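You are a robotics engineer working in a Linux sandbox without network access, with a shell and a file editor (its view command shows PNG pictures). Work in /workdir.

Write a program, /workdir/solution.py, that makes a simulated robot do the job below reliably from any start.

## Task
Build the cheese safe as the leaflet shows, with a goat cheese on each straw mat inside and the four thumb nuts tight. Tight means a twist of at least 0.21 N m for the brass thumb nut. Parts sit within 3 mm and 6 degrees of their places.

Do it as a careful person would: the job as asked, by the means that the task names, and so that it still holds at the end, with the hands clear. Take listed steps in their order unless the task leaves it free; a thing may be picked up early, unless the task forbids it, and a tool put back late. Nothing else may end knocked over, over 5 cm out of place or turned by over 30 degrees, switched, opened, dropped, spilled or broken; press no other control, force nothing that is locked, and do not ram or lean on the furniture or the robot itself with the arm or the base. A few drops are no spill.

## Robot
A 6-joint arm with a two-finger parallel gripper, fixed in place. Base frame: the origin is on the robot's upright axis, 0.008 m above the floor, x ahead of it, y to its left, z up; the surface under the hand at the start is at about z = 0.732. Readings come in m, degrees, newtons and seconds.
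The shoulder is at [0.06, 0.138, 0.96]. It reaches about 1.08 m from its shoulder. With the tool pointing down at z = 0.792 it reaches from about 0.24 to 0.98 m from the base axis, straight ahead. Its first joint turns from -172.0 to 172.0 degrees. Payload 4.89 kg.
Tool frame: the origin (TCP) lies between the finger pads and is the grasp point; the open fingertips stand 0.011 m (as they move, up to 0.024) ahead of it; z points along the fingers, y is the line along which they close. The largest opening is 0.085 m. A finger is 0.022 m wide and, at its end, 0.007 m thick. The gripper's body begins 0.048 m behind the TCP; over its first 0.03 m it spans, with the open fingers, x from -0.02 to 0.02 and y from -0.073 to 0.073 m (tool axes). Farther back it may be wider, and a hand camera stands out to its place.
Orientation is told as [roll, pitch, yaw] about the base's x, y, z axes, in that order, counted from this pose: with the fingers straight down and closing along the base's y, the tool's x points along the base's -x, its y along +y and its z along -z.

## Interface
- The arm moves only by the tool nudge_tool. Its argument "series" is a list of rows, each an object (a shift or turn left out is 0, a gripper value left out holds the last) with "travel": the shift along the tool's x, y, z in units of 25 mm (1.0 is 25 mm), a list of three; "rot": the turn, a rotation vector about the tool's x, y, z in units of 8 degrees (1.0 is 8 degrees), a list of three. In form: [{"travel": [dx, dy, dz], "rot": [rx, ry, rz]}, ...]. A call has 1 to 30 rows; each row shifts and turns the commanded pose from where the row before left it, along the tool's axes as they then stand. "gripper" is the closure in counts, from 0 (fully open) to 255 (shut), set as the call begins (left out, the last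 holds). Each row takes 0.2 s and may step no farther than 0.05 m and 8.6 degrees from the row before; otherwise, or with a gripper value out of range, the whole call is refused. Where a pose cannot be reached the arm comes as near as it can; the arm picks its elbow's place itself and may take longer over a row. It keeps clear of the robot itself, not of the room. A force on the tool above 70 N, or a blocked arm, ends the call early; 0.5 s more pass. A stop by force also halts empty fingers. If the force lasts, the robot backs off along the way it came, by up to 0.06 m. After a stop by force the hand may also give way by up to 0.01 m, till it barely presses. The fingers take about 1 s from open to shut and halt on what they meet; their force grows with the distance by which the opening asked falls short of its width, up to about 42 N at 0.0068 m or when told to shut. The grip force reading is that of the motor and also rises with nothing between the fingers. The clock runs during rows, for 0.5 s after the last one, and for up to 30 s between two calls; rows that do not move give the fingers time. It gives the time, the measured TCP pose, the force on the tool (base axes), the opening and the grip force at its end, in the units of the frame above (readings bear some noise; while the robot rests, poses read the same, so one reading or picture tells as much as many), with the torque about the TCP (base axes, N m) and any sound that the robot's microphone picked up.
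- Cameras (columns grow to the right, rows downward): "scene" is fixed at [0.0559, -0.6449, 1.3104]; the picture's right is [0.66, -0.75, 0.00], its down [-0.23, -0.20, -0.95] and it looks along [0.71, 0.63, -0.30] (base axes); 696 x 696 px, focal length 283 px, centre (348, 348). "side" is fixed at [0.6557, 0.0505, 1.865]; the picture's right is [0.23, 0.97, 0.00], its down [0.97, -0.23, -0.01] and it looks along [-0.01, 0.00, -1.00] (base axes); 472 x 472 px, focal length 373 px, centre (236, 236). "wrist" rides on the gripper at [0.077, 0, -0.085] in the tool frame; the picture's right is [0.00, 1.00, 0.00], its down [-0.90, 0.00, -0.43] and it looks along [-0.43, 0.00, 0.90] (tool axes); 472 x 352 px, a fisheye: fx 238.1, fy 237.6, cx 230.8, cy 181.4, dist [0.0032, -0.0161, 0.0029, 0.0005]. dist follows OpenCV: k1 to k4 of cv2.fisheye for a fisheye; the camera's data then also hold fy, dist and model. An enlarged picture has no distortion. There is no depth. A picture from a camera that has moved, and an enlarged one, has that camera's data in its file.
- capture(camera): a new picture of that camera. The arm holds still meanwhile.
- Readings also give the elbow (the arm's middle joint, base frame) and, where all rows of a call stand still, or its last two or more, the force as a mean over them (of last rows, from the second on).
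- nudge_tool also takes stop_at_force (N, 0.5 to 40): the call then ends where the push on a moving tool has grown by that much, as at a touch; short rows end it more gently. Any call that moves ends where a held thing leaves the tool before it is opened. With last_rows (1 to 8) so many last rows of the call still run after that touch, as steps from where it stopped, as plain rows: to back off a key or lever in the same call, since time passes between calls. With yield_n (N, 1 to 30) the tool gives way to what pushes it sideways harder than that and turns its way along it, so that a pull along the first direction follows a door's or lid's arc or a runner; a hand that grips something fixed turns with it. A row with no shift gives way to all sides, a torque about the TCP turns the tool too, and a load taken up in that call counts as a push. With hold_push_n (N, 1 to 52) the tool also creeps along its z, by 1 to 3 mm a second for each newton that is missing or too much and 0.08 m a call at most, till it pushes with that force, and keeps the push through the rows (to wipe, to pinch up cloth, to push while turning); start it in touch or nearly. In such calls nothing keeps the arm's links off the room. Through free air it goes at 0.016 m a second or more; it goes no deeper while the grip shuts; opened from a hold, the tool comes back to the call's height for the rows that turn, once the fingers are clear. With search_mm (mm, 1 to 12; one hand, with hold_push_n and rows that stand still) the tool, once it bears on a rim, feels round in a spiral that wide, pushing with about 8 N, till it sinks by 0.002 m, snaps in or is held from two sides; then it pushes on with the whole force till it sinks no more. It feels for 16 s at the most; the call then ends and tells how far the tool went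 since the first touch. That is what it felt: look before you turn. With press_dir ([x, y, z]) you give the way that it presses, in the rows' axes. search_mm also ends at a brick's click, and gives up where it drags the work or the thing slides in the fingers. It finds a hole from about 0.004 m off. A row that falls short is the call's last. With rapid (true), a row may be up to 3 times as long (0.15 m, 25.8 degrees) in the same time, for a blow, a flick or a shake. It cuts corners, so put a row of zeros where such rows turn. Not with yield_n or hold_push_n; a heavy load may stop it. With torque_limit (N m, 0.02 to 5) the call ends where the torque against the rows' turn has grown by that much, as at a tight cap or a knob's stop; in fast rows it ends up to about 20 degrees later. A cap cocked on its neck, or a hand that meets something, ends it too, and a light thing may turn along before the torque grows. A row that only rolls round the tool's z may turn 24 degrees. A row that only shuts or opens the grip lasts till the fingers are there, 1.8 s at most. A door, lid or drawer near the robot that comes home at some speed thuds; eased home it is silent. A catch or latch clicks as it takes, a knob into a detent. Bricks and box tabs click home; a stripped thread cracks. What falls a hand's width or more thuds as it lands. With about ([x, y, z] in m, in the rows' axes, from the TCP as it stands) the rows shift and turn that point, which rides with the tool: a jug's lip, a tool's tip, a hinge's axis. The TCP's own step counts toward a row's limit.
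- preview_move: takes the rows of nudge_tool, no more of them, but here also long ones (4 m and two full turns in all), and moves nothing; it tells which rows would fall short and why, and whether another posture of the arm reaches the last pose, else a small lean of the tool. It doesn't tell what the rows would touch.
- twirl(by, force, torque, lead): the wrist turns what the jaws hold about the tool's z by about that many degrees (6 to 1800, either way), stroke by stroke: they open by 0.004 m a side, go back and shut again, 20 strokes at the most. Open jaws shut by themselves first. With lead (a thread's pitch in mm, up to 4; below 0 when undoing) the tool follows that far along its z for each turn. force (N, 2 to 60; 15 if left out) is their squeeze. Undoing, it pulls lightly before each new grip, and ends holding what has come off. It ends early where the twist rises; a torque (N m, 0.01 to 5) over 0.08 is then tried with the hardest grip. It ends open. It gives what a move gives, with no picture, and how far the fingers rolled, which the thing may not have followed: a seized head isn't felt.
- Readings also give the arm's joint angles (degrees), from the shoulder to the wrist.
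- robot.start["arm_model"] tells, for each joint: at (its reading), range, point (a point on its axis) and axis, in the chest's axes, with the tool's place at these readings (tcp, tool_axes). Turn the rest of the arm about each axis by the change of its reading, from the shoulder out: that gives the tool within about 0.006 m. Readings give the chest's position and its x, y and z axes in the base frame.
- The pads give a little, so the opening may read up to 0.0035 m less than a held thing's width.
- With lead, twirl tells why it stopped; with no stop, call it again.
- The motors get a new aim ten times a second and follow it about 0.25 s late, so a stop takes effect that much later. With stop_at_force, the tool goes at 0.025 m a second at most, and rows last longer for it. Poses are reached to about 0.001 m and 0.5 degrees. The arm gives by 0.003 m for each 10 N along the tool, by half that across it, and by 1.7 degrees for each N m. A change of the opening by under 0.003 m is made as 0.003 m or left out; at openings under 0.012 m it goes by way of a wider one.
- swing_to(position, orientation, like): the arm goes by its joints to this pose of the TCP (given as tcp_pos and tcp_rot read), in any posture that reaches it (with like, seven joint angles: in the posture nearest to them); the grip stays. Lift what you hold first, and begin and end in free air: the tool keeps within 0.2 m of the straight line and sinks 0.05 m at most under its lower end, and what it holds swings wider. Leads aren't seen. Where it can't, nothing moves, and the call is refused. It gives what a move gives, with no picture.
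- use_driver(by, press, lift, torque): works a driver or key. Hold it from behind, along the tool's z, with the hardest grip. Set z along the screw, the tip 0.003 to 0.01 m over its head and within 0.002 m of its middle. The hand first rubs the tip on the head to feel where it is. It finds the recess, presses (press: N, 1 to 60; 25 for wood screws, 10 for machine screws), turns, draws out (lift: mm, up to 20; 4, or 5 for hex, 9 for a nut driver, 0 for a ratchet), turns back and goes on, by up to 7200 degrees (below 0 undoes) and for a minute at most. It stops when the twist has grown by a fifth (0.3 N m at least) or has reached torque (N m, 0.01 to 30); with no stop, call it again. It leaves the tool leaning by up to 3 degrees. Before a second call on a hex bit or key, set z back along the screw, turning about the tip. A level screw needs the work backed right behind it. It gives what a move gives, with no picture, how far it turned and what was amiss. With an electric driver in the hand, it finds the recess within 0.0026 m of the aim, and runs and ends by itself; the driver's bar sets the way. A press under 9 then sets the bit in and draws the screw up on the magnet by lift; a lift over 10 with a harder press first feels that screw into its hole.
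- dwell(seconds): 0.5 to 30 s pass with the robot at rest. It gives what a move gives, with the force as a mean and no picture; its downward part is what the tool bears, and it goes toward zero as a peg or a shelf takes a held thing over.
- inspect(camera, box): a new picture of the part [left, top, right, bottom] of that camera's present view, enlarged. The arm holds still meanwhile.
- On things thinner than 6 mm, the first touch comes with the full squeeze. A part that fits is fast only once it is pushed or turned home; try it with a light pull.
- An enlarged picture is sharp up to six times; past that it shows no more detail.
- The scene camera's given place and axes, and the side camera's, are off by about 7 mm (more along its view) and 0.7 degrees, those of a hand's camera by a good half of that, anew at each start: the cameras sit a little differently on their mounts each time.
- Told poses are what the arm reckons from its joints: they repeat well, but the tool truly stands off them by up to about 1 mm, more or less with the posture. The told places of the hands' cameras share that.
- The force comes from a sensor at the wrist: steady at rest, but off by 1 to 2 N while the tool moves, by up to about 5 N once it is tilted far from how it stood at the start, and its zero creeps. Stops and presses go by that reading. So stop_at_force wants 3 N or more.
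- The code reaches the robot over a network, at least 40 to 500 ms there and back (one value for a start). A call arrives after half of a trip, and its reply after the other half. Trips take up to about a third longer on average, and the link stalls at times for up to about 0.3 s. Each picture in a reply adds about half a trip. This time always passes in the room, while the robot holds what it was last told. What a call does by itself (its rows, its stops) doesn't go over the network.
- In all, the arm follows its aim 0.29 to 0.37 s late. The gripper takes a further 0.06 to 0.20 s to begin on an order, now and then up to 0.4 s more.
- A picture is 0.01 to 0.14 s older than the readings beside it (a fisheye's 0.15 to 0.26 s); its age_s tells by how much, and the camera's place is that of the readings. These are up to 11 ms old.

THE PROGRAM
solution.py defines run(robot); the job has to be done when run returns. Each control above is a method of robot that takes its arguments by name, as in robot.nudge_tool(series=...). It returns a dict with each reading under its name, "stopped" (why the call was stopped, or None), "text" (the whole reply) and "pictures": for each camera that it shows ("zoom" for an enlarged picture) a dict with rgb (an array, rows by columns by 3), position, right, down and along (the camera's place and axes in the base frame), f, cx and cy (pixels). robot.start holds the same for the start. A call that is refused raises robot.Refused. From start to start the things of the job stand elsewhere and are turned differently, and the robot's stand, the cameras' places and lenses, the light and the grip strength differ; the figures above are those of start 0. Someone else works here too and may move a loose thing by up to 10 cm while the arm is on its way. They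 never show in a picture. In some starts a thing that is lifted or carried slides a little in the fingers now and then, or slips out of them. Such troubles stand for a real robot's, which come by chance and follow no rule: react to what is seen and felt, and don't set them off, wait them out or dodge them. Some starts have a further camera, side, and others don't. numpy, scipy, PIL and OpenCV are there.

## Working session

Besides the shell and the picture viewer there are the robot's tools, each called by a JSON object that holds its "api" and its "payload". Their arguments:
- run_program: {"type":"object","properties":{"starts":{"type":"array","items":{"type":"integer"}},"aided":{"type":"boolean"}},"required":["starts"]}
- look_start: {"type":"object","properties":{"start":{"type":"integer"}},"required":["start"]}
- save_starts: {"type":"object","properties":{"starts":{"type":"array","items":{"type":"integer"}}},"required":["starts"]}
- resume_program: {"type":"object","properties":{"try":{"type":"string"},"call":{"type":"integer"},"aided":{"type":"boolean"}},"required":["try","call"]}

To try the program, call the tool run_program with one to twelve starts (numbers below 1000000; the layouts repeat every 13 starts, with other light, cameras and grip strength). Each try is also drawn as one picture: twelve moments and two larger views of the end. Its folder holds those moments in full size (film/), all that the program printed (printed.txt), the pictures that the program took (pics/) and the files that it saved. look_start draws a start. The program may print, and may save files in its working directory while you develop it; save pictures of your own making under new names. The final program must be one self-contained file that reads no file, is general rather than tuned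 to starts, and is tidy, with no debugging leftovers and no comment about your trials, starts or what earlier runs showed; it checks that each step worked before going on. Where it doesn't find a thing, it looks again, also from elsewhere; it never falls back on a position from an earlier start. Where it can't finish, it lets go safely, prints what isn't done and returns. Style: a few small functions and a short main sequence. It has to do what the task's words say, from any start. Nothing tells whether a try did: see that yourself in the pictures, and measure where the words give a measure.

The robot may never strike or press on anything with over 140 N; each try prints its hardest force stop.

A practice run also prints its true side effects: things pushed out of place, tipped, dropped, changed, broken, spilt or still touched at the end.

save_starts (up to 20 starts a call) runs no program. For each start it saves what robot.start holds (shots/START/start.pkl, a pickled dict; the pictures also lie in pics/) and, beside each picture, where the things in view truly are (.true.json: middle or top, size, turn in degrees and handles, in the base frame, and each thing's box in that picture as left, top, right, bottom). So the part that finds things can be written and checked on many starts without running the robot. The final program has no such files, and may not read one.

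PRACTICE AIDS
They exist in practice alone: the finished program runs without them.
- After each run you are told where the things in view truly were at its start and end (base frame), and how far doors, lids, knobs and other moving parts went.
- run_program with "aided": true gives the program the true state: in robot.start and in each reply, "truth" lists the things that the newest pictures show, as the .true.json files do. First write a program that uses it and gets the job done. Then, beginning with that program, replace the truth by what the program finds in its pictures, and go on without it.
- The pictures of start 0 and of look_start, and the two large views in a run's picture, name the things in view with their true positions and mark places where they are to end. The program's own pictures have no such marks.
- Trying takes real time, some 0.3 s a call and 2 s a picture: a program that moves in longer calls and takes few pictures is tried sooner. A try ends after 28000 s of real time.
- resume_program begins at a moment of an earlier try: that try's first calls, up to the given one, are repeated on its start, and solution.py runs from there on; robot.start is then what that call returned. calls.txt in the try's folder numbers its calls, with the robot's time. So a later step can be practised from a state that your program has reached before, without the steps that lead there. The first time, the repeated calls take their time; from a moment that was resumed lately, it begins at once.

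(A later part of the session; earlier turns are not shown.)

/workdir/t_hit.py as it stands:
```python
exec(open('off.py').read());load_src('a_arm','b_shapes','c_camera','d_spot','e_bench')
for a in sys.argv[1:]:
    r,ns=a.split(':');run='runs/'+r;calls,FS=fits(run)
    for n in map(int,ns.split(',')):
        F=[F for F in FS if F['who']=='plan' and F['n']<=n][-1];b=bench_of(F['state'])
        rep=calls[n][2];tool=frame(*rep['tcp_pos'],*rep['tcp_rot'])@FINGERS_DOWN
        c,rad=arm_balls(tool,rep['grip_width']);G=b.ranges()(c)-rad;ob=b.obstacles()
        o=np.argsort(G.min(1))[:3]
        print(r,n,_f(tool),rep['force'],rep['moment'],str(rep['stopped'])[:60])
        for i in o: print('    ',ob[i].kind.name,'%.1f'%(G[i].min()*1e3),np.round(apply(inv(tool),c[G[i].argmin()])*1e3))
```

```bash
cd /workdir && cat src/e_bench.py
```

```text
# ---------------------------------------------------------------- what stands where

WORK_AREA = np.array([0.65, 0.15, 0.755])
SURVEY = (0.1, -0.3), (-0.15, -0.3), (-0.15, 0.0), (0.1, 0.0), (0.1, 0.3), (-0.15, 0.3)
ALL_ROUND = ((0, 0, 0, 0), (90, 18, 0, 0), (90, -18, 0, 0), (0, 0, 0.2, 0.5), (0, 0, 0.65, 0),
             (0, 0, 0.2, -0.5), (-90, -18, 0, 0), (-90, 18, 0, 0))

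# How far off a pose may be before a fit, as Camera.fit takes it.
UNCALIBRATED = 8, 8, 15, 0.1, 0.1, 3, 5, 4, 4, 4, 0.5, 0.5, 0.5
SHIFTED = 4, 4, 0.01, 0.001, 0.001, 0.3
SLID = 4, 4, 0.01, 0.001, 0.001, 4
LEVEL = 4, 4, 1, 0.1, 0.1, 4
ANYHOW = 4, 4, 4, 4, 4, 4
IN_HAND = 0.15, 0.7, 3, 0.7, 4, 1
PICKED_UP = 1.5, 0.7, 3, 0.7, 4, 1


def same_spot(a, b, mm):
    return a.kind is b.kind and norm((a.middle(mm) - b.middle(mm))[:2]) < 0.02


def level_motion(before, after):
    """The level shift and turn that take the places of some poses to those of others."""
    a, b = (np.array([complex(*pose[:2, 3]) for pose in poses]) for poses in (before, after))
    yaw = np.angle(np.vdot(a - a.mean(), b - b.mean()), deg=True)
    return frame(b.mean().real, b.mean().imag, yaw=yaw) @ frame(-a.mean().real, -a.mean().imag)


class Bench:
    """Looks at the table and keeps track of the base and of the loose and the fitted parts."""

    def __init__(self, arm):
        self.arm, self.camera = arm, Camera(arm)
        self.base = frame(*WORK_AREA)
        self.rim = None     # a frame on the table's near edge, with x toward the parts
        self.laid_out = []  # the parts as they were seen before they were taken
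        self.loose = []
        self.done = []      # the seats that are filled
        self.unchecked = []     # those of them that a falling part may have upset
        self.held = None    # a Part, with its pose in the tool's frame
        self.failed_grips = []
        self.awkward = []   # a part for each try to take one that came to nothing

    @property
    def mm(self):
        return self.camera.mm

    def on_base(self, x, y, z, yaw=0.0):
        return self.base @ frame(*np.array([x, y, z]) * self.mm, yaw=yaw)

    def table(self):
        return self.on_base(0, 0, -SLAB)[2, 3]

    def table_ranges(self, points):
        """How far some points are from the table."""
        beyond = 0.0 if self.rim is None else -apply(inv(self.rim), points)[:, 0]
        return np.hypot(np.maximum(beyond, 0), np.maximum(points[:, 2] - self.table(), 0))

    def radius(self, kind):
        """How much of the room a close picture of a part should take in."""
        return 0.6 * max(kind.size[:2] if kind is ROD else kind.size) * self.mm + 0.015

    def on_the_work(self, part):
        """Whether a loose part lies on the base or leans over it."""
        points = np.r_[part.corners(self.mm), [part.middle(self.mm)]]
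        over = abs(apply(inv(self.base), points))[:, :2] < np.array(BASE.size[:2]) * self.mm / 2
        return part.astray and over.all(1).any()

    def fitted(self):
        return [Part(seat.kind, self.on_base(*seat.place)) for seat in self.done]

    def obstacles(self):
        parts, slot_top = self.loose + self.fitted(), SLOT.size[2] - RACK_FLOOR - PANEL_HEIGHT
        return (parts + [Part(BASE, self.base)]
                + [Part(ROD, self.on_base(*rod, ROD_TOP)) for rod in RODS]
                + [Part(HANDLE, raised(part.pose, HANDLE.size[2] * self.mm))
                   for part in self.fitted() if part.kind is ROOF]
                + [Part(SLOT, raised(part.pose, slot_top * self.mm))
                   for part in self.laid_out if part.kind in PANELS])

    def ranges(self, but=None):
        return ranger([thing for thing in self.obstacles() if thing is not but], self.mm)

    def tries(self, part):
        return sum(same_spot(part, other, self.mm) for other in self.awkward)

    def free_height(self, poses=(FINGERS_DOWN,)):
        """The height from which the hand and its load pass over everything, turned as in poses."""
        load, hang = self.held.corners(self.mm) if self.held else np.zeros((1, 3)), 0.0
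        for pose in poses:
            centres, radii = arm_balls(pose, self.arm.opening)
            hang = max(hang, *(radii + pose[2, 3] - centres[:, 2]),
                       *(0.1 * norm(load[:, :2], axis=1) - load @ pose[2, :3]))
        return max(thing.top(self.mm) for thing in self.obstacles()) + 0.028 + hang

    def head_for(self, goal):
        self.arm.travel(goal, self.free_height(way_between(self.arm.pose, goal, 12)))

    def go_to(self, goal):
        self.head_for(goal)
        if gap(self.arm.pose, goal) > 0.02:
            raise Trouble("the arm fell short of its goal")

    def headroom(self, point):
        """How near the camera may come to a point from above. The leaflet is behind the parts."""
        behind = min(0.3, 1.4 * (point[0] - self.base[0, 3] - 0.08))
        return max(self.free_height(), self.table() + behind) - self.camera.on_tool[2, 3] - point[2]

    def hover(self, point, distance, axis=-UP):
        """Makes the camera look down on a point, as nearly along an axis as the arm allows."""
        distance = max(distance, self.headroom(point)) / -axis[2]
        now = np.clip(posture(self.arm.pose)[1], -150, 150)
        stances = {roll: self.camera.stance(point, distance, roll, ahead=0, axis=axis)
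                   for roll in (now, 0, -90, 90, -150, 150)}
        self.head_for(stances[min(stances, key=lambda roll: (
            norm(stances[roll][:3, 2] - axis) + abs(roll - now) / 5000))])

    def views_round(self, point, distance, radius):
        """Pictures of a ball of space from above and from the three sides away from the base."""
        distance, views = max(distance, self.headroom(point) + 0.03), []
        inward = unit((self.base[:3, 3] + [0.02, 0, 0] - point) * [1, 1, 0])
        for lean_in, lean_left in ((0.1, 0.4), (0.4, 0.0), (0.1, -0.4), (-0.05, 0.0)):
            axis = unit(lean_in * inward + lean_left * np.cross(UP, inward) - UP)
            self.hover(point, distance, axis)
            views.append(self.camera.snap(point, radius))
        return views

    def spot(self, view, kind, centre, radius):
        """The parts of a kind that a view shows with their tops at about the centre's height."""
        for guess, likeness in likenesses(view, kind, centre, radius, self.mm):
            pose, quality = self.camera.fit([view], kind.outline, guess, LEVEL)
            LOG('   spot', kind.name, _f(pose), '%.2f %.2f' % (likeness, quality))
            if likeness > 0.6 if kind is SLATE else quality > max(0.66, 0.48 / likeness):
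                yield Part(kind, pose)

    def scan(self, point, radius, kinds):
        """Takes a picture and brings the list of the upright parts round a point up to date."""
        view = self.camera.snap(point, radius)
        others = self.fitted() + [part for part in self.loose if part.astray]
        for kind in kinds:
            top = self.table() + (kind.floor + kind.size[2]) * self.mm
            found = [part for part in self.spot(view, kind, np.r_[point[:2], top], 1.2 * radius)
                     if not any(same_spot(part, other, self.mm) for other in others)]
            self.loose = found + [
                part for part in self.loose if part.kind is not kind or part.astray or
                (norm(part.pose[:2, 3] - point[:2]) > 0.2 * radius
                 and not any(same_spot(part, other, self.mm) for other in found))]
            self.laid_out = [Part(kind, part.pose) for part in found] + [
                home for home in self.laid_out
                if not any(same_spot(home, part, self.mm) for part in found)]

    def survey(self, kinds, spread=1.0):
        for ahead, left in SURVEY:
            point = self.base[:3, 3] + [spread * ahead, spread * left, 0.0]
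            self.head_for(self.camera.stance(point, 0.42, ahead=10))
            self.scan(point, 0.22, kinds)

    def examine(self, part):
        """Measures a part that lies anyhow, from all round. Tells whether it is really there."""
        kind, middle = part.kind, part.middle(self.mm)
        views = self.views_round(middle, 0.2 + self.radius(kind), self.radius(kind))
        for view, thing in product(views, self.obstacles()):
            if thing.top(self.mm) > part.top(self.mm) + 0.04:
                view.cover(thing.corners(self.mm))
        guesses = [raised(part.pose, rise * self.mm) @ frame(yaw=yaw) for rise in (0, SLAB / 2, SLAB)
                   for yaw in range(0, 360, 90 if kind is POST else 360)]
        guesses += [
            frame(*middle, pitch=tilt, yaw=yaw) @ frame(z=kind.size[2] * self.mm / 2)
            for tilt in (0, 20, 45, 90, 180) for yaw in range(0, 360 if tilt % 180 else 1, 30)
            if kind.symmetry == ROUND]
        pose, _ = self.camera.best_fit(views, kind.outline, guesses, ANYHOW, enough=1.0)
        poses = [self.camera.fit(views, kind.outline, pose @ end, ANYHOW, 2)[0]
                 for end in either_end(kind, self.mm)]
        qualities = [self.camera.likeness(views, kind.outline, pose) for pose in poses]
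        part.pose = poses[np.argmax(qualities)]
        LOG(' examine', kind.name, _f(part.pose), '%.2f' % max(qualities), TRUE(kind, part.pose))
        return max(qualities) > 0.74

    def search(self, kind, point):
        """Looks round a point for a part of a kind that lies anyhow, and lists it as loose."""
        centre, known = np.r_[point[:2], self.table()], self.loose + self.fitted()
        views = self.views_round(centre + 0.04 * UP, 0.42, 0.2)
        for rank, part in enumerate(fallen_parts(views, kind, centre, known, self.mm)):
            part.pose, quality = self.camera.fit(views, kind.outline, part.pose, ANYHOW)
            LOG('  candidate', _f(part.pose), '%.2f' % quality)
            self.loose.append(part)
            if (quality > (0.58 if rank else 0.4) and self.examine(part)
                    and (ranger(known, self.mm)(part.middle(self.mm)) > 0.002).all()):
                return
            self.loose.remove(part)

    def find(self, kind):
        """A loose part of a kind, freshly seen. Looks ever more widely if none is known."""
        looks = [partial(self.survey, [kind])]
        looks += [partial(self.search, kind, self.base[:2, 3] + [ahead, spread * left])
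                  for spread in (1, 1.8) for ahead, left in SURVEY if left or spread == 1]
        for _ in range(len(looks) + 8):
            known = [part for part in self.loose if part.kind is kind]
            if known:
                part = min(known, key=lambda part: (
                    self.tries(part), not part.astray, norm(part.pose[:3, 3])))
                if part := self.see_again(part):
                    return part
            elif looks:
                looks.pop(0)()
        raise DeadEnd(f"no loose {kind.name} is to be seen")

    def see_again(self, part):
        """The part, if it is still where it was last seen."""
        kind, point = part.kind, part.pose[:3, 3]
        if not part.astray:
            self.hover(point, 0.215 + 0.6 * kind.size[0] * self.mm)
            self.scan(point, 0.12 + 0.3 * kind.size[0] * self.mm, {kind, POST})
            return next((seen for seen in self.loose if same_spot(seen, part, self.mm)), None)
        if self.examine(part):
            return part
        self.loose.remove(part)
        return self.search(kind, point)

    def find_base(self):
        """Finds roughly where the bare base is."""
        for ahead, left in ((0.0, 0.0),) + SURVEY:
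            point = self.base[:3, 3] + [ahead, left, 0.0]
            self.head_for(self.camera.stance(point, 0.5, ahead=12))
            view = self.camera.snap(point, 0.4)
            guesses = [guess for size in (0.9, 0.95, 1.0, 1.05, 1.1)
                       for guess in likenesses(view, BASE, point, 0.45, size * self.mm)]
            pose, likeness = max(guesses, key=lambda guess: guess[1], default=(None, 0.0))
            if likeness > 0.6:
                return pose
        raise DeadEnd("the base is not to be seen")

    def measure_base(self):
        """Views the base from all round, for its pose, the kit's size and the camera's mount."""
        for _ in range(3):
            self.base = base = self.find_base()
            middle, views = base[:3, 3], []
            out = unit((middle - SHOULDER) * [1, 1, 0])
            for roll, aside, lean_out, lean_left in ALL_ROUND:
                axis = unit(lean_out * out + lean_left * np.cross(UP, out) - UP)
                self.head_for(self.camera.stance(middle, 0.29 / -axis[2], roll, 8, aside, axis))
                views.append(self.camera.snap(middle + 0.03 * UP, 0.14))
            for reach in (16, 4):
                base, quality = self.camera.fit(views, base_outline, base, UNCALIBRATED, reach)
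            LOG('base', _f(base), quality, self.camera.mm, _f(self.camera.mount))
            if quality > 0.84:
                self.base = base
                return
            self.camera.mount, self.camera.mm = np.eye(4), 0.001
        raise DeadEnd("the base could not be measured")

    def find_rim(self):
        """Finds the table's near edge: the first long line that lies level with the table."""
        point, views = self.on_base(0, 0, -SLAB)[:3, 3] + [-0.38, 0.2, 0.0], []
        for lean in (0.45, 0.1):
            self.hover(point, 0.35, unit(np.array([-lean, 0.0, -1.0])))
            views.append(self.camera.snap(point, 0.2))
        guesses = [frame(x) @ frame(*point, yaw=yaw) for x in np.arange(0.18, -0.18, -0.015)
                   for yaw in range(-20, 21, 5)]
        pose, quality = self.camera.best_fit(views, rim_outline, guesses, SLID, 12)
        LOG(' rim', _f(pose), quality)
        if quality < 0.5:
            raise Trouble("the table's edge is not to be seen")
        self.rim = pose

    def sight(self, kind, guess):
        """Measures a part that should be at a pose, from straight above."""
        radius = 0.6 * kind.size[0] * self.mm + 0.015
        self.hover(guess[:3, 3], 0.1 + 1.5 * radius)
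        reach = min(2.5, kind.size[0] / 6)
        shifts = sorted(product(0.0015 * reach * np.arange(-2, 3), repeat=2), key=norm)
        pose, quality = self.camera.best_fit(
            [self.camera.snap(guess[:3, 3], radius)], kind.outline,
            [guess @ frame(*shift) for shift in shifts], ANYHOW if kind is ROOF else LEVEL, reach)
        LOG(' sight', kind.name, _f(inv(guess) @ pose), '%.2f' % quality, TRUE(kind, pose))
        return pose, quality

    def track_base(self, corners):
        """Brings the base's pose up to date by the tips of some of its rods."""
        for enough in (0.62, 0.58, 0.54):
            tips = [self.on_base(*RODS[k], ROD_TOP) for k in corners]
            seen, qualities = zip(*[self.sight(ROD, tip) for tip in tips])
            if min(qualities) > enough:
                self.base = level_motion(tips, seen) @ self.base
                LOG(' track', _f(self.base))
                return
            self.seek_base()
        raise DeadEnd("the rods are not to be seen")

    def seek_base(self):
        """Finds the base anew, by its slab or its roof, in case it has been moved."""
        kind, top = (ROOF, ROOF_TOP) if ROOF_SEAT in self.done else (BASE, 0)
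        centre, before = self.on_base(0, 0, -SLAB)[:3, 3], self.on_base(0, 0, top)
        views, guesses = self.views_round(before[:3, 3], 0.42, 0.22), [before]
        for part in fallen_parts(views, kind, centre, [], self.mm):
            moved = inv(before) @ part.pose
            guesses.append(before @ frame(*moved[:2, 3], yaw=(yaw_of(moved) + 90) % 180 - 90))
        pose, quality = self.camera.best_fit(views, kind.outline, guesses, SLID, 6)
        LOG(' seek base', _f(pose), quality)
        if quality > 0.65:
            self.base = pose @ frame(z=-top * self.mm)

    def sight_held(self):
        """Measures the held part, which may have slid along the pads or swung between them."""
        kind, tool, corners = self.held.kind, self.arm.pose, self.held.corners(self.mm)
        ends = corners[[np.argmax(corners @ [1, side, side]) for side in (1, -1)]]
        views = [self.camera.snap(point, 0.045)
                 for point in apply(tool, 0.7 * ends + 0.3 * corners.mean(0))]
        plumb = tool @ frame(pitch=np.degrees(np.arctan2(-tool[2, 0], -tool[2, 2])))
        slips = sorted(product((0, -5, 5), (0, 4, -4, 9, 14, 20), (0, -4, 4, -9, 9, -16, 16)),
                       key=lambda slip: abs(np.array(slip)) @ [5, 1, 1])
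        expected = inv(plumb) @ tool @ self.held.pose
        guesses = [plumb @ frame(x / 1000, 0, z / 1000, pitch=pitch) @ expected
                   for x, z, pitch in slips]
        spread = PICKED_UP if self.held.astray else IN_HAND
        pose, quality = self.camera.best_fit(views, kind.outline, guesses, spread, 3, plumb)
        LOG(' in hand', _f(inv(tool) @ pose @ inv(self.held.pose)), '%.2f' % quality)
        return inv(tool) @ pose, quality

    def measure_held(self):
        """Looks at the held part until its pose in the hand is sure. Tells whether it was seen."""
        for _ in range(4):
            before, (pose, quality) = self.held.corners(self.mm), self.sight_held()
            if quality < 0.6:
                return False
            self.held.pose = pose
            if abs(self.held.corners(self.mm) - before).max() < 0.006:
                break
        return True
```

```bash
cd /workdir && sed -n 1,300p src/f_work.py
```

```text
# ---------------------------------------------------------------- choosing a grip

ROOM, LITTLE_ROOM = 0.014, 0.008    # how much wider than a part the jaws open


@dataclass
class Grip:
    tool: np.ndarray        # where the tool takes the part
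    in_hand: np.ndarray     # the part's pose in the tool's frame
    width: float
    room: float
    cost: float
    levered: np.ndarray = None      # where the tool is once it has levered a panel up


def twins(kind, pose):
    """The poses that a part can be turned to about its z without a change."""
    return [pose @ frame(yaw=turn) for turn in range(0, 360, kind.symmetry)]


def holds(kind, mm, for_seat):
    """The tool's poses in the frame of a part that it grips, each with its lean."""
    most = {NUT: 0, POST: 30}.get(kind, 45) if for_seat else 90
    for (x, z), lean, yaw in product(kind.pinches[:1] if for_seat else kind.pinches,
                                     range(-most, most + 1, 5 if for_seat else 15),
                                     range(0, 360, 90 if kind is POST else 360)):
        yield (frame(yaw=yaw) @ FINGERS_DOWN @ frame(x * mm, 0, -z * mm, pitch=lean)
               @ frame(z=0.011 - fingertip(kind.width * mm))), abs(lean)


def upright_grips(part, mm, for_seat):
    """Grips for a part as it is laid out. A panel can rock a little in its slot."""
    kind, foot = part.kind, frame(z=-part.kind.size[2] * mm)
    for pose, (hold, lean) in product(twins(kind, part.pose), holds(kind, mm, for_seat)):
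        for rock in (0, -1.5, 1.5, -3, 3) if kind in PANELS else (0,):
            yield Grip(pose @ foot @ frame(roll=rock) @ inv(foot) @ hold, inv(hold),
                       kind.width * mm, ROOM, lean + 4 * abs(rock))


def fallen_grips(part, mm, for_seat):
    """Grips for a part that lies anyhow: from either end, and less deep near the ground."""
    kind, pose = part.kind, part.pose
    if kind in PANELS and not for_seat:
        yield from edge_grips(part, mm)
        return
    flips = either_end(kind, mm)[:1 if for_seat and kind is NUT else 2]
    shorts = (0, 4, 7) if for_seat or kind.symmetry == ROUND else (0, 4, 9, 15)
    if kind.symmetry == ROUND:
        pose = pose @ frame(yaw=np.degrees(np.arctan2(pose[2, 1], pose[2, 0])))
    for twin, flip, (hold, lean), short in product(twins(kind, pose), flips,
                                                   holds(kind, mm, for_seat), shorts):
        tool = twin @ flip @ hold @ frame(z=-short / 1000)
        yield Grip(tool, inv(tool) @ (twin if kind is NUT else twin @ flip), kind.width * mm,
                   LITTLE_ROOM, lean / 2 + lean_of(tool) / 2 + 3 * short)


def edge_grips(part, mm):
    """Grips for a fallen panel by an edge or a corner. The hand may slant against it: then one
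    finger reaches under the edge, and the shutting jaws lever the panel up about its far end."""
    length, thickness, height = np.array(part.kind.size) * mm
    rims = [FINGERS_DOWN @ frame(side * (length / 2 - inward), 0, down, pitch=-side * lean)
            for inward, down, lean in ((0.052, 0, 0), (0.02, 0, 0), (0, 0, 45), (0, 0.02, 90),
                                       (0, height / 2, 90)) for side in (1, -1)]
    for twin, flip, rim in product(twins(part.kind, part.pose), either_end(part.kind, mm), rims):
        beside, _, inward = apply(inv(rim), -height / 2 * UP)
        edge = twin @ flip @ rim
        for slant, depth in product((0, 20, -20, 35, -35, 48, -48, 60, -60), (0.008, 0.013, 0.02)):
            sine, side = np.sin(np.radians(abs(slant))), np.sign(slant) / 2
            width = (thickness + depth * sine) / np.sqrt(1 - sine ** 2)
            tool = (edge @ frame(y=-side * thickness, roll=slant)
                    @ frame(y=side * width, z=depth - fingertip(width)))
            shut = frame(z=depth - fingertip(thickness))
            levered = edge @ frame(z=2 * inward, roll=slant) @ frame(z=-2 * inward) @ shut
            cost = abs(slant) + lean_of(tool) / 2 + 0.5 / depth + 600 * abs(beside) + 1000 * inward
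            yield Grip(tool, inv(rim @ shut), width, LITTLE_ROOM, cost - 75, levered)


def awkwardness(bench, ranges, tool, lift, opening):
    """A cost that grows as the hand comes near to things or to the end of its roll, and as the
    wrist sinks behind the parts, where nothing was measured."""
    if tool[2, 2] > 0.05 or not (reachable(tool) and reachable(backed(tool, lift))):
        return np.inf
    centres, radii = arm_balls(tool, opening)
    way = (backed(tool, 1.0) - tool)[:3, 3]
    nearest = np.min([ranges(centres + back * way) for back in (0, 0.025, 0.05)], axis=0)
    gaps = (np.r_[nearest, [bench.table_ranges(centres)]] - radii).min(1)
    if gaps[-1] < -0.002:
        return np.inf
    crowding = (30 * np.exp(-np.maximum(gaps, -0.02) / 0.006) + 500 * (gaps < 0.0005)).sum()
    behind = (centres[-3:] - bench.base[:3, 3]) @ [1, 0, -1] - 0.05
    return crowding + 2000 * max(0.0, *behind) + (posture(tool)[1] / 100) ** 2


def clears_palm(kind, grip, mm):
    balls = hand_balls(grip.width)
    palm = balls[balls[:, 3] > 0.015]
    return (ranger([Part(kind, grip.in_hand)], mm)(palm[:, :3]) > palm[:, 3] + 0.003).all()


def choose_grip(bench, part, grips, goals, lift, limit):
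    """The handiest of some grips and goals (poses with costs) for a part, after their cost."""
    best, ranges = (limit, None, None), bench.ranges(but=part)
    for grip in grips:
        grip.cost += awkwardness(bench, ranges, grip.tool, 0.03, grip.width + grip.room)
        grip.cost += 60 * sum(gap(tool, grip.tool) < 0.01 and norm(turn_between(tool, grip.tool)) < 20
                              for tool in bench.failed_grips)
    grips = [grip for grip in grips if grip.cost < limit and clears_palm(part.kind, grip, bench.mm)]
    for grip, (goal, cost) in product(sorted(grips, key=lambda grip: grip.cost)[:250], goals):
        if grip.cost + cost < best[0]:
            tool = goal @ inv(grip.in_hand)
            cost += grip.cost + awkwardness(bench, ranges, tool, lift, grip.width + ROOM)
            best = min(best, (cost, grip, goal), key=lambda choice: choice[0])
    return best


def free_places(bench, part, lying=False):
    """Poses (with costs) for a part on the bare table, amid the places where parts were."""
    size, ranges, places = np.array(part.kind.size) * bench.mm, bench.ranges(but=part), []
    body = np.array(list(product(np.linspace(-0.5, 0.5, 5), repeat=3))) * size
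    rim = ConvexHull(np.vstack([home.corners(bench.mm)[:, :2] for home in bench.laid_out])).equations
    pairs = sorted(product(bench.laid_out, repeat=2), key=lambda ab: -gap(ab[0].pose, ab[1].pose))
    spots = [frame(*(a.pose + b.pose)[:2, 3] / 2, bench.table(), yaw=yaw_of(a.pose)) for a, b in pairs]
    spots = {tuple(spot[:2, 3] // 0.07): spot for spot in spots}.values()
    attitudes = [frame(pitch=90) @ frame(yaw=90 * k) for k in range(4)] if lying else [np.eye(4)]
    for spot, yaw, attitude in product(spots, range(0, 360, 30), attitudes):
        middle = spot @ frame(z=abs(attitude[2, :3]) @ size / 2, yaw=yaw) @ attitude
        points = apply(middle, body)
        room = min(ranges(points).min(), 0.04 - (points[:, :2] @ rim[:, :2].T + rim[:, 2]).max())
        if room > 0.01:
            cost = (5 if lying else 1) / room + 100 * abs(norm(spot[:2, 3]) - 0.6)
            places.append((middle @ frame(z=size[2] / 2), cost + 30 * level_gap(spot, part.pose)))
    return sorted(places, key=lambda place: place[1])[:200]


def grips_for(bench, part, for_seat):
    """While a panel stands between the fingers, each finger has to keep to its face."""
    grips = (fallen_grips if part.astray else upright_grips)(part, bench.mm, for_seat)
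    return [grip for grip in grips
            if not bench.held or grip.tool[:3, 1] @ bench.arm.pose[:3, 1] > 0.98]


def plan_grip(bench, part, seat):
    """A grip for a part, and where to put it down for a new grip if it cannot go to its seat.
    Only after vain tries may the hand brush against something."""
    kind, limit = part.kind, min(700 + 350 * bench.tries(part), 1400)
    seated = [(pose, 0.0) for pose in twins(kind, bench.on_base(*seat.place))
              if not (kind is ROOF and bench.on_the_work(part))]
    cost, grip, _ = choose_grip(bench, part, grips_for(bench, part, True), seated,
                                kind.entry * bench.mm + 0.02, limit)
    best = cost, grip, None
    for lying, detour in ((False, 120), (True, 260)):
        if best[0] > detour and not (lying and kind is ROOF):
            goals = [(pose, cost + detour) for pose, cost in free_places(bench, part, lying)]
            choice = choose_grip(bench, part, grips_for(bench, part, False), goals, 0.03, best[0])
            best = choice if choice[1] else best
    if best[1] is None:
        raise OutOfReach(f"the {kind.name} cannot be gripped as it lies")
    LOG(' plan', '%.0f' % best[0], _f(best[1].tool), _f(best[1].in_hand), '%.0f' % (1e3 * best[1].width), best[2] is not None and _f(best[2]))
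    return best[1:]


# ---------------------------------------------------------------- a panel that lies flat

DRAG_OPENING = 0.04
UPRIGHT_REACH = 0.98    # beyond this, the hand has to lean


def cheapest_way(toll, start):
    """The cheapest way through a grid to its first row: its cost past the outset, and its cells."""
    to_go, cells = np.full(toll.shape, np.inf), [start]
    to_go[0] = 5 * toll[0]
    for _ in range(3 * sum(toll.shape)):
        to_go = np.minimum(to_go, ndimage.minimum_filter(to_go, 3) + toll)
    while len(set(cells)) == len(cells):
        near = np.add(cells[-1], list(product((0, -1, 1), repeat=toll.ndim)))
        cells.append(min(map(tuple, near.clip(0, np.add(toll.shape, -1))), key=to_go.item))
    return to_go[cells[:3][-1]], cells[:-1]


def crowding(bench, part, points, radii):
    """How much a group of balls crowds other things, at each of its places. Loose nuts may be
    pushed aside. The leaflet stands somewhere behind the base."""
    things = [thing for thing in bench.obstacles() if thing is not part]
    behind = frame(*bench.base[:3, 3], yaw=yaw_of(bench.rim)) @ frame(x=0.37, z=0.25)
    things.append(Part(LEAFLET, behind))
    weights = [{NUT: 10, LEAFLET: 20, ROOF: 200}.get(thing.kind, 1000) for thing in things]
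    ranges = ranger(things, bench.mm)(points.reshape(-1, 3)).reshape(-1, *points.shape[:-1])
    return np.tensordot(weights, np.exp((radii - ranges).clip(max=0) / 0.004).sum(-1), 1)


def way_to_rim(bench, part, tool):
    """The cost and the level motions that bring a panel, and the hand on it, to the table's edge."""
    middle = part.middle(bench.mm)
    (x, y, _), (depth, side, _) = apply(inv(bench.rim), [middle, bench.base[:3, 3]])
    grid = np.r_[0.022:depth + 0.3:0.02], side + np.r_[-0.5:0.5:0.02], np.r_[-60:61:10]
    spots = np.dstack(np.meshgrid(*grid[:2], middle[2] - bench.table(), indexing="ij"))
    spots = apply(bench.rim, spots)
    face = np.mgrid[-0.5:0.5:9j, :1, -1:0:7j].reshape(3, -1).T * part.kind.size * bench.mm
    centres, radii = arm_balls(tool, DRAG_OPENING)
    centres = np.r_[centres[radii > 0.015], apply(part.pose, face)] - middle
    radii, reach = np.r_[radii[radii > 0.015], 0 * face[:, 0]], norm(spots[..., :2], axis=2)
    lean = unit(spots * [1, 1, 0]) * (reach[..., None] - UPRIGHT_REACH).clip(0) / HAND_LENGTH
    places = spots[:, :, None] - lean[:, :, None] * centres[:, 2:]
    toll = np.dstack([crowding(bench, part, places + apply(frame(yaw=turn), centres), radii)
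                      + 1 + abs(turn) / 200 + ((reach - 0.7) / 0.3) ** 16 for turn in grid[2]])
    toll[0] += 250 * (reach[0, :, None] - 0.6) ** 2
    cost, cells = cheapest_way(toll, tuple(np.argmin(abs(a - b)) for a, b in zip(grid, (x, y, 0))))
    return cost, [frame(*spots[i, j], yaw=grid[2][k]) @ frame(*-middle) for i, j, k in cells]


def drag_to_rim(bench, part):
    """Draws a flat panel a stretch toward the table's edge, over which it can be gripped."""
    arm, tip = bench.arm, part.middle(bench.mm) + 0.003 * UP
    if bench.rim is None:
        bench.find_rim()
    tools = [tool_pose(tip + fingertip(DRAG_OPENING) * UP, roll=roll) for roll in (0, 80, -80)]
    cost, way, tool = min([(*way_to_rim(bench, part, tool), tool) for tool in tools],
                          key=lambda plan: plan[0])
    if cost > 40000:
        raise DeadEnd(f"the {part.kind.name} lies flat and is hemmed in")
    way = way[:3] if tip[2] > bench.table() + 0.012 else way[:np.clip(len(way) - 4, 8, 12)]
    LOG(' drag', _f(tool), [_f(m @ frame(*tip)) for m in way[::-6]])
    arm.jaws(DRAG_OPENING)
    bench.go_to(within_reach(raised(tool, 0.03), tip + 0.03 * UP))
    if arm.lower(0.04, 0.001, 4):
        raise Trouble(f"the {part.kind.name} is not where it seemed")
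    for motion in way:
        pose = within_reach(motion @ tool, apply(motion, tip))
        arm.move(raised(pose, arm.pose[2, 3] - pose[2, 3]), step=0.006, **arm.pressing(6))
    LOG(' dragged', _f(arm.pose), arm.force, TRUE(part.kind, arm.pose))
    part.pose = way[-1] @ part.pose
    let_go(bench)


# ---------------------------------------------------------------- taking and putting down

def look_again(bench, part, from_above):
    """Measures an upright part just before the grip. If it looks wrong, it counts as astray."""
    kind, camera = part.kind, bench.camera
    views = [from_above, camera.snap(part.pose[:3, 3], 0.6 * kind.size[0] * bench.mm + 0.015)]
    pose, quality = camera.fit(views, kind.outline, part.pose, ANYHOW if kind in PANELS else LEVEL)
    pose, still = camera.fit(views[1:], kind.outline, pose, SHIFTED, 2)
    LOG(' take', kind.name, _f(pose), _f(inv(part.pose) @ pose), '%.2f %.2f' % (quality, still), TRUE(kind, pose))
    if still < 0.78:
        part.astray = still > 0.4 or bench.tries(part) > 0
        raise Trouble(f"the {kind.name} is not as it seemed")
    return frame(*pose[:3, 3], yaw=yaw_of(pose)) if lean_of(pose) < 5 else pose


def take(bench, part, grip):
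    arm, kind, tool = bench.arm, part.kind, grip.tool
    from_above = bench.camera.snap(part.pose[:3, 3], 0.6 * kind.size[0] * bench.mm + 0.015)
    arm.jaws(grip.width + grip.room)
    bench.go_to(within_reach(backed(tool, 0.04)))
    if not part.astray:
        tool = look_again(bench, part, from_above) @ inv(part.pose) @ tool
    bench.failed_grips.append(tool)
    free = (arm.move(backed(tool, 0.03))
            and arm.move(tool, step=0.002 if part.astray else 0.005, stop_at_force=6))
    LOG(' down', free, _f(inv(tool) @ arm.pose), arm.force)
    if not free and gap(arm.pose, tool) > 0.003:
        raise Trouble(f"the fingers met something beside the {kind.name}")
    shut_on(bench, part, grip, tool)
    bench.failed_grips.pop()
    bench.loose.remove(part)
    if grip.levered is not None:
        arm.move(grip.levered, step=0.005, stop_at_force=15)
        LOG(' levered', arm.opening, arm.force, TRUE(kind, arm.pose))


def shut_on(bench, part, grip, tool):
    arm, kind = bench.arm, part.kind
    arm.jaws(grip.width - 0.0025 if kind is CHEESE else 0.0)
    LOG(' shut', arm.opening, '%.4f' % grip.width, _R.last['gripper_force'], arm.force)
    if not kind.width * bench.mm - 0.004 < arm.opening < grip.width + 0.004:
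        raise Dropped(f"the fingers missed the {kind.name}")
    missed_by = frame(*(inv(arm.pose) @ tool)[:3, 3] * [1, 0, 1])
    bench.held = Part(kind, missed_by @ grip.in_hand, part.astray)


def slide_to(bench, part, grip):
    """Changes the grip on a panel without leaving it, for it does not stand by itself."""
    arm = bench.arm
    shift, turn = (inv(arm.pose) @ grip.tool)[:3, 3], np.radians(turn_between(arm.pose, grip.tool))
    arm.jaws(grip.width + grip.room)
    arm.move(*[arm.pose @ twist(k / 3 * shift, k / 3 * turn) for k in (1, 2, 3)], step=0.005)
    shut_on(bench, part, grip, grip.tool)


def fetch(bench, part, seat):
    """Takes a part. One that lies badly is first set on the table for a better grip.
    Tells whether it is in the hand, ready for its seat."""
    try:
        grip, stopover = plan_grip(bench, part, seat)
        take(bench, part, grip)
    except Trouble as trouble:
        bench.awkward.append(Part(part.kind, part.pose))
        if isinstance(trouble, OutOfReach) and part.kind in PANELS and abs(part.pose[2, 1]) > 0.9:
            drag_to_rim(bench, part)
        raise
```

```bash
cd /workdir && sed -n 301,560p src/f_work.py; cat src/h_all.py
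```

```text
    for _ in range(4):
        if stopover is None:
            return True
        part = set_down(bench, stopover)
        if part.kind not in PANELS:
            bench.loose.append(part)
            let_go(bench)
            return False
        grip, stopover = plan_grip(bench, part, seat)
        slide_to(bench, part, grip)
    raise Trouble(f"no good grip on the {part.kind.name} was found")


def carry(bench, pose):
    """Lifts the held part gently and brings it to a pose."""
    bench.arm.move(raised(bench.arm.pose, 0.025), step=0.008)
    bench.go_to(within_reach(pose @ inv(bench.held.pose)))


def let_go(bench):
    arm = bench.arm
    bench.held = None
    arm.jaws(min(arm.opening + 0.012, MAX_OPENING))
    arm.move(within_reach(backed(arm.pose, 0.04)), step=0.01)


def set_down(bench, goal):
    """Lowers the held part until it touches the ground at a pose. Gives it as it stands then."""
    arm = bench.arm
    carry(bench, raised(goal, 0.045))
    bench.measure_held()
    arm.move(raised(goal, 0.025) @ inv(bench.held.pose))
    arm.lower(0.035, 0.001, 3.5)
    LOG('  put', WHERE(bench, goal))
    return Part(bench.held.kind, arm.pose @ bench.held.pose, astray=True)


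# ---------------------------------------------------------------- seating parts

NUT_TORQUES = 0.3, 0.3, 0.3, 0.29, 0.27, 0.26, 0.25, 0.25, 0.24, 0.24    # N m; a weak grip slips


def sight_seat(bench, seat):
    """Measures where a part has to go: a panel goes by the grooves as its posts really stand."""
    bench.track_base(seat.corners)
    goal, grooves = bench.on_base(*seat.place), []
    if seat.kind not in PANELS:
        return goal
    for corner in reversed(seat.corners):
        post, _ = bench.sight(POST, bench.on_base(*POST_SEATS[corner].place))
        both = apply(post, np.eye(3)[:2] * 10 * bench.mm)
        grooves.append(min(apply(inv(goal), both), key=norm))
    (x, y, _), (dx, dy, _) = np.mean(grooves, 0), grooves[0] - grooves[1]
    LOG('  grooves %.2f %.2f %.2f span %.2f' % (x * 1e3, y * 1e3, np.degrees(dy / dx), dx / bench.mm))
    return goal @ frame(x, y, yaw=np.degrees(dy / dx))


def height_over(bench, goal):
    """How far the held part's foot is above where it would be at a pose."""
    foot = [0, 0, -bench.held.kind.size[2] * bench.mm]
    return (apply(bench.arm.pose @ bench.held.pose, foot) - apply(goal, foot))[2]


def line_up(bench, goal):
    """Measures the held part, and brings its foot just over the way into its place."""
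    arm, held, entry = bench.arm, bench.held, bench.held.kind.entry * bench.mm
    if not bench.measure_held():
        raise Trouble(f"the {held.kind.name} is not seen in the hand")
    arm.move(raised(goal, entry + 0.01) @ inv(held.pose))
    foot = held.corners(bench.mm)[1::2].mean(0)
    for height in (0.008, 0.005):
        arm.edge_toward(raised(goal, entry + height) @ inv(held.pose), foot)
    LOG('  line', WHERE(bench, goal))


def thread_on(bench, goal, height):
    """Lowers the held part over its rods to a height. Where it catches, it feels for the way."""
    for slack in (0.0012, 0.002, 0.003, 0.003, 0.003):
        bench.arm.lower(height_over(bench, goal) - height + 0.006, 0.002, 8)
        LOG('  lower', WHERE(bench, goal))
        if height_over(bench, goal) < height + slack:
            return
        bench.arm.nudge([{}], search_mm=3, **bench.arm.pressing(8))
        LOG('  search', WHERE(bench, goal))
    raise Trouble(f"the {bench.held.kind.name} does not go over its rod")


def seat_post(bench, goal):
    """Tips the post's foot inward to pass the brass angle, then outward against it."""
    arm = bench.arm
    thread_on(bench, goal, 0.018)
    top, grip = (inv(goal) @ arm.pose @ bench.held.pose)[:3, 3], inv(bench.held.pose)
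    for yaw, tip in ((0, 0.75), (1.5, 0.9), (-1.5, 0.9), (0, 1.3), (3, 1.1), (-3, 1.1), (0, 0.4)):
        arm.move(goal @ frame(*top, roll=tip, pitch=-tip, yaw=yaw) @ grip)
        LOG('  in', WHERE(bench, goal))
        arm.lower(height_over(bench, goal) + 0.004, 0.001, 9)
        LOG('  lower', WHERE(bench, goal))
        if height_over(bench, goal) < 0.003:
            standing = raised(arm.pose @ bench.held.pose, 0.001)
            arm.move(standing @ frame(roll=-2 * tip, pitch=2 * tip) @ grip)
            LOG('  out', WHERE(bench, goal))
            return
    raise Trouble("the post does not pass its brass angle")


def seat_panel(bench, goal):
    """Tries the panel lightly on the grooves, a little beside each time, and slides it down."""
    arm, entry = bench.arm, POST_HEIGHT * bench.mm
    for attempt in range(1, 16):
        arm.lower(0.014, 0.0005, 3.5)
        LOG('  probe', attempt, WHERE(bench, goal))
        if height_over(bench, goal) < entry - 0.006:
            arm.lower(height_over(bench, goal) + 0.008, 0.002, 9)
            LOG('  lower', WHERE(bench, goal))
            if height_over(bench, goal) < 0.008:
                return
        arm.move(raised(arm.pose, entry + 0.015 - height_over(bench, goal)), step=0.005)
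        beside = apply(frame(yaw=137.5 * attempt), [0.0003 * np.sqrt(attempt), 0, 0])
        line_up(bench, goal @ frame(*beside))
    raise Trouble(f"the {bench.held.kind.name} does not go into its grooves")


def seat_part(bench, goal):
    """Carries the held part to its seat and lowers it until it rests there."""
    arm, kind, entry = bench.arm, bench.held.kind, bench.held.kind.entry * bench.mm
    goal = min(twins(kind, goal), key=lambda pose: awkwardness(
        bench, bench.ranges(), pose @ inv(bench.held.pose), entry, arm.opening + 0.01))
    carry(bench, raised(goal, entry + 0.033))
    line_up(bench, goal)
    if kind is CHEESE:
        arm.lower(0.01, 0.001, 3.5)
        LOG('  lower', WHERE(bench, goal))
    elif kind is POST:
        seat_post(bench, goal)
    elif kind in PANELS:
        seat_panel(bench, goal)
    else:
        thread_on(bench, goal, entry - 0.003 if kind is NUT else 0.0)


def tighten(bench):
    """Runs the nut down its thread until the wrist feels the torque."""
    arm, (x, y) = bench.arm, bench.arm.pose[:2, 3]
    bench.held = None
    for torque in NUT_TORQUES:
        reply = arm.note(arm.robot.twirl(by=1800, force=15, torque=torque, lead=1.0))
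        LOG(' twirl', torque, reply["text"].split('\n')[12:], _f(arm.pose), TRUE(NUT, arm.pose))
        if reply["stopped"]:
            return "torque asked for" in reply["stopped"]
        if lean_of(arm.pose) > 1.5:
            arm.move(tool_pose([x, y, arm.pose[2, 3]], roll=posture(arm.pose)[1]))
    return False


def check_seated(bench, seat):
    """Looks whether a part sits in its place. If not, it counts as loose again."""
    goal = bench.on_base(*seat.place)
    pose, quality = bench.sight(seat.kind, goal)
    beside, above = {CHEESE: (0.0022, 0.005), ROOF: (0.008, 0.0025), NUT: (0.008, 0.002),
                     POST: (0.008, 0.0045)}.get(seat.kind, (0.006, 0.01))
    part = Part(seat.kind, pose, astray=True)
    if (quality < 0.65 or level_gap(pose, goal) > beside
            or part.top(bench.mm) - Part(seat.kind, goal).top(bench.mm) > above):
        bench.done.remove(seat)
        bench.loose.append(part)
        raise Trouble(f"a {seat.kind.name} does not sit in its place")


def fill(bench, seat):
    """Fits a part in a seat or, if it lies badly for that, puts it down in a better way."""
    kind, in_the_way = seat.kind, {part.kind for part in bench.loose if bench.on_the_work(part)}
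    while bench.unchecked and kind is not NUT and not in_the_way:
        check_seated(bench, bench.unchecked.pop())
    goal = bench.on_base(*seat.place) if in_the_way & {ROOF, NUT} else sight_seat(bench, seat)
    part = bench.find(kind)
    if not fetch(bench, part, seat):
        return
    if not (kind is NUT and level_gap(part.pose, goal) < 0.005):
        seat_part(bench, goal)
    if kind is NUT and not tighten(bench):
        bench.loose.append(Part(NUT, goal, astray=True))
        raise Trouble("a thumb nut did not get tight")
    let_go(bench)
    bench.done.append(seat)
    check_seated(bench, seat)


def empty_slots(bench):
    return [(pose, 100 * norm(pose[:2, 3])) for home in bench.laid_out if home.kind in PANELS
            and all(level_gap(home.pose, part.pose) > 0.025 for part in bench.loose)
            for pose in twins(home.kind, home.pose)]


def put_aside(bench):
    """Draws the held part out of wherever it is, and stands it on the table or in a slot."""
    arm, held, ranges = bench.arm, bench.held, bench.ranges()
    lift = max(0.0, bench.free_height([arm.pose]) - arm.pose[2, 3])
    arm.move(within_reach(raised(arm.pose, lift)), step=0.005)
    slots = empty_slots(bench) if held.kind in PANELS else []
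    places = slots or free_places(bench, Part(held.kind, arm.pose @ held.pose))
    goal, _ = min(places, key=lambda place: place[1] + awkwardness(
        bench, ranges, place[0] @ inv(held.pose), 0.03, arm.opening + ROOM))
    set_down(bench, goal)
    if slots:
        thread_on(bench, goal, 0.003)
    bench.loose.append(Part(held.kind, goal, astray=True))
    let_go(bench)


def attempt(step, *arguments):
    """Runs a step. Gives the trouble that it met, if there may be a way round it."""
    try:
        step(*arguments)
    except DeadEnd:
        raise
    except Trouble as trouble:
        print(f"Trying again: {trouble}.")
        LOG('TROUBLE', trouble, _R.at)
        return trouble
    return None


def recover(bench, trouble):
    """Empties the hand after a trouble, and looks for what has fallen."""
    for _ in range(3):
        if bench.held and not isinstance(trouble, Dropped):
            trouble = attempt(put_aside, bench)
    fallen, point = bench.held, bench.arm.pose[:3, 3]
    attempt(let_go, bench)
    if fallen:
        bench.unchecked = [seat for seat in bench.done if seat.kind is CHEESE]
        attempt(bench.search, fallen.kind, point)


def build(bench):
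    """Fills the seats in the leaflet's order."""
    tried = []
    while seat := next((seat for seat in SEATS if seat not in bench.done), None):
        if tried.count(seat) == 16:
            raise Trouble(f"the {seat.kind.name} could not be fitted")
        tried.append(seat)
        if trouble := attempt(fill, bench, seat):
            recover(bench, trouble)


def run(robot):
    bench = Bench(Arm(robot))
    try:
        bench.measure_base()
        bench.survey([SLATE, CHEESE, POST, *PANELS, ROOF, NUT])
        build(bench)
    except Trouble as trouble:
        print(f"Giving up: {trouble}.")
    missing = [seat.kind.name for seat in SEATS if seat not in bench.done]
    print(f"Not fitted: {', '.join(missing)}." if missing else "The cheese safe is built.")


import warnings as _w;_w.simplefilter("ignore")
_ALL=list(SEATS)
```

```bash
cd /workdir && python3 rec.py '038_start217' 425 440 -v; grep -n "^43[0-3]" runs/038_start217/calls.txt | cut -c1-400; python3 t_hit.py 038_start217:432 2>&1 | tail -10; cat src/z_dev.py
```

```text
== 038_start217
426 plan 45 (469 179 769|-180 0.0 120) (-0.0 0.0 12.8|180 0.0 180) 25 False
430 take thumb nut (468 179 755|-0.0 0.0 -0.0) (-0.6 -0.3 -1.5|-0.0 0.0 -0.0) 0.84 1.00 
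432 [nudge_tool] STOP ['stopped in row 3: force']
432 down False (0.3 -0.8 -26|-0.5 -0.0 0.3) [-1.8 0. 0. ]
432 TROUBLE the fingers met something beside the thumb nut (468 179 794|0.5 0.0 -60)
434 fill thumb nut 12
436 sight rod (0.2 0.4 0.8|-0.0 0.0 -0.0) 0.94 
436 track (614 253 757|-0.1 -0.0 89)
438 plan 24 (430 356 769|-180 -0.0 -150) (-0.0 0.0 12.8|180 0.0 180) 25 False
430:430 1047.5 s inspect
431:431 1049.0 s nudge_tool
432:432 1050.3 s nudge_tool
433:433 1051.6 s nudge_tool
038_start217 432 (467.6 179.0 793.9 | 179.5 0.0 119.7) [-1.8, 0.0, 0.0] [0.0, -0.19, 0.06] stopped in row 3: the force on the tool changed by as much a
     roof 5.4 [ -7.  47. -72.]
     post 14.8 [ -7.  47. -55.]
     thumb nut 17.2 [-3. 23. 19.]


import pickle as _pk, time as _time, traceback as _tb
_TN={'cheese':'round goat cheese','post':'grooved post','short panel':'short mesh panel','long panel':'long mesh panel','roof':'cheese safe roof','thumb nut':'brass thumb nut','base':'cheese safe base'}
_R=None;_L=None
def LOG(*a):
    print('%d/%.0f'%(_R.n,_R.t),*a,file=_L,flush=True)
def TRUE(kind,pose):
    T=[t for t in (_R.truth or []) if t['name']==_TN.get(kind.name)]
    if not T: return ''
    t=min(T,key=lambda t:norm(pose[:3,3]-t['centre']))
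    return 'TRUE %s yaw %s tilt %s z %s'%(t['centre'],t['yaw'],t['tilt'],t['foot_top_z'])
def WHERE(bench,goal):
    arm=bench.arm;k=bench.held.kind;f=frame(z=-k.size[2]*bench.camera.mm)
    return '%s F%s M%s %s'%(_f(inv(goal@f)@arm.pose@bench.held.pose@f),np.round(arm.force@goal[:3,:3],1),np.round(_R.last['moment']@goal[:3,:3],2),TRUE(k,arm.pose@bench.held.pose))
class _Rec:
    def __init__(s,robot):
        s._r=robot;s.start=robot.start;s.Refused=robot.Refused;s.log=[('start',{},s.strip(robot.start))];s.n=0;s.truth=robot.start.get('truth');s.t=0
    def strip(s,r):
        r=dict(r);r['pictures']={k:{a:b for a,b in v.items() if a!='rgb'} for k,v in r.get('pictures',{}).items()};return r
    def __getattr__(s,name):
        def call(**kw):
            r=getattr(s._r,name)(**kw);s.n+=1
            s.log.append((name,kw,s.strip(r)));s.truth=r.get('truth');s.t=r.get('t',s.t)
            if 'tcp_pos' in r: s.last=r;s.at='(%.1f %.1f %.1f | %.1f %.1f %.1f)'%(*np.array(r['tcp_pos'])*1e3,*r['tcp_rot'])
            if name=='inspect': cv2.imwrite('z%03d.jpg'%s.n,r['pictures']['zoom']['rgb'][...,::-1],[cv2.IMWRITE_JPEG_QUALITY,96,cv2.IMWRITE_JPEG_SAMPLING_FACTOR,cv2.IMWRITE_JPEG_SAMPLING_FACTOR_444])
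            extra=[l for l in r['text'].split('\n') if l.split(':')[0] not in('t','tcp_pos','tcp_rot','force','moment','grip_width','gripper_force','joint angles','elbow','chest position','chest axes') and 'of its own' not in l and 'mean' not in l[:30] and 'joints allow' not in l]
            if (extra or r['stopped']) and name!='twirl': LOG('      [%s]'%name,'STOP' if r['stopped'] else '',[e.replace("the force on the tool changed by as much as was asked; the commanded pose now lies on the row's line, as far along as the tool got",'force') for e in extra])
            return r
        return call
def _f(p):
    e=Rotation.from_matrix(p[:3,:3]).as_euler('xyz',degrees=True)
    return '(%.2f %.2f %.2f | %.2f %.2f %.2f)'%(*(p[:3,3]*1e3),*e)
_run=run
def run(robot):
    global _R,_L
    _R=_Rec(robot);_L=open('dev.txt','w')
    try: _run(_R)
    except Exception: LOG(_tb.format_exc());raise
    finally: _pk.dump(_R.log,open('log.pkl','wb'))
import sys as _sys
_fit=Camera.fit;_FITS=[]
def _fit2(self,views,outline,pose,spread,reach=4.0,axes=None):
    out=_fit(self,views,outline,pose,spread,reach,axes)
    _R.log.append(('fit',dict(who=_sys._getframe(2 if _sys._getframe(1).f_code.co_name=='best_fit' else 1).f_code.co_name,n=_R.n,views=[(v.n,np.packbits(v.clear),v.tool,v.opening) for v in views],outline=getattr(outline,'__name__',None) or (outline.func.__name__,outline.args),pose=pose,spread=spread,reach=reach,axes=axes,out=out,mm=self.mm,mount=self.mount),{}))
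    return out
Camera.fit=_fit2
_vi=View.__init__
def _vi2(self,*a):
    _vi(self,*a);self.n=_R.n
View.__init__=_vi2
_plan=plan_grip
def plan_grip(bench,part,seat):
    _R.log.append(('fit',dict(who='plan',n=_R.n,state=_state(bench),part=(part.kind.name,part.pose,part.astray),seat=_ALL.index(seat),mm=bench.mm),{}))
    t=_time.process_time()
    try: return _plan(bench,part,seat)
    finally:
        if _time.process_time()-t>3: LOG('  planning took %.0f s'%(_time.process_time()-t))
def _state(b):
    P=lambda L:[(p.kind.name,p.pose,p.astray) for p in L]
    return dict(base=b.base,mm=b.mm,mount=b.camera.mount,loose=P(b.loose),laid_out=P(b.laid_out),awkward=P(b.awkward),done=[_ALL.index(s) for s in b.done],failed=list(b.failed_grips))
_fill=fill
def fill(bench,seat):
    _R.log.append(('fit',dict(who='fill',n=_R.n,state=_state(bench),mm=bench.mm),{}));LOG('fill',seat.kind.name,len(bench.done))
    return _fill(bench,seat)
```

```bash
cd /workdir && python3 rec.py '038_start218' 420 460 -v; cat runs/038_start218/printed.txt
```

```text
== 038_start218
421 take thumb nut (557 358 760|0.0 0.0 0.0) (-0.0 0.1 -0.4|0.0 0.0 0.0) 1.00 1.00 
423 down True (0.1 0.0 0.1|0.2 0.1 0.3) [0.5 0.8 0.5]
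424 shut 0.0237 0.0238 26.4 [0.5 0.4 0.4]
428 in hand (-0.3 -0.1 0.7|-0.1 -0.8 0.2) 0.94
431 line (-0.2 -0.4 13.5|0.2 -0.1 0.4) F[ 0.5 0.8 -0.4] 
432 [nudge_tool] STOP ['stopped in row 7: force']
432 lower (0.6 -0.1 3.9|0.2 -0.2 0.5) F[1. 0.5 1.2] 
433 twirl 0.3 ['fingers rolled: 1060.0', 'strokes: 7'] (816 201 904|-179 0.5 29) 
434 twirl 0.3 ['fingers rolled: 900.0', 'strokes: 6'] (816 201 903|-179 0.0 29) 
435 twirl 0.3 ['fingers rolled: 310.0', 'strokes: 7', 'stopped: it turns too hard, or the strokes slip, at about 0.28 N m'] (816 201 902|-180 -0.7 115) 
435 TROUBLE a thumb nut did not get tight (816 201 902|-0.2 0.7 -65)
437 fill thumb nut 13
445 examine thumb nut (816 202 889|-0.0 0.7 90) 1.00 
445 plan 35 (816 202 906|-179 0.0 -179) (0.0 0.0 16.9|180 0.0 180) 24 False
450 down True (-0.4 -0.2 -0.1|-0.0 -0.0 -0.3) [1.3 1. 0.1]
451 shut 0.024 0.0238 27.3 [1.4 1.1 0.2]
452 twirl 0.3 ['fingers rolled: 522.0', 'strokes: 8'] (816 202 906|-180 -0.9 -100) 
453 twirl 0.3 ['fingers rolled: 271.0', 'strokes: 4', 'stopped: the twist at the wrist rose to the torque asked for'] (815 202 906|-179 -0.1 169) 
457 sight thumb nut (-0.1 0.2 -0.7|-0.0 -0.0 0.0) 1.00 
457 fill thumb nut 14
459 sight rod (-0.1 -0.5 0.3|-0.0 -0.0 -0.0) 1.00 
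459 track (744 271 761|0.0 -0.0 99)
Trying again: a thumb nut did not get tight.
The cheese safe is built.
```

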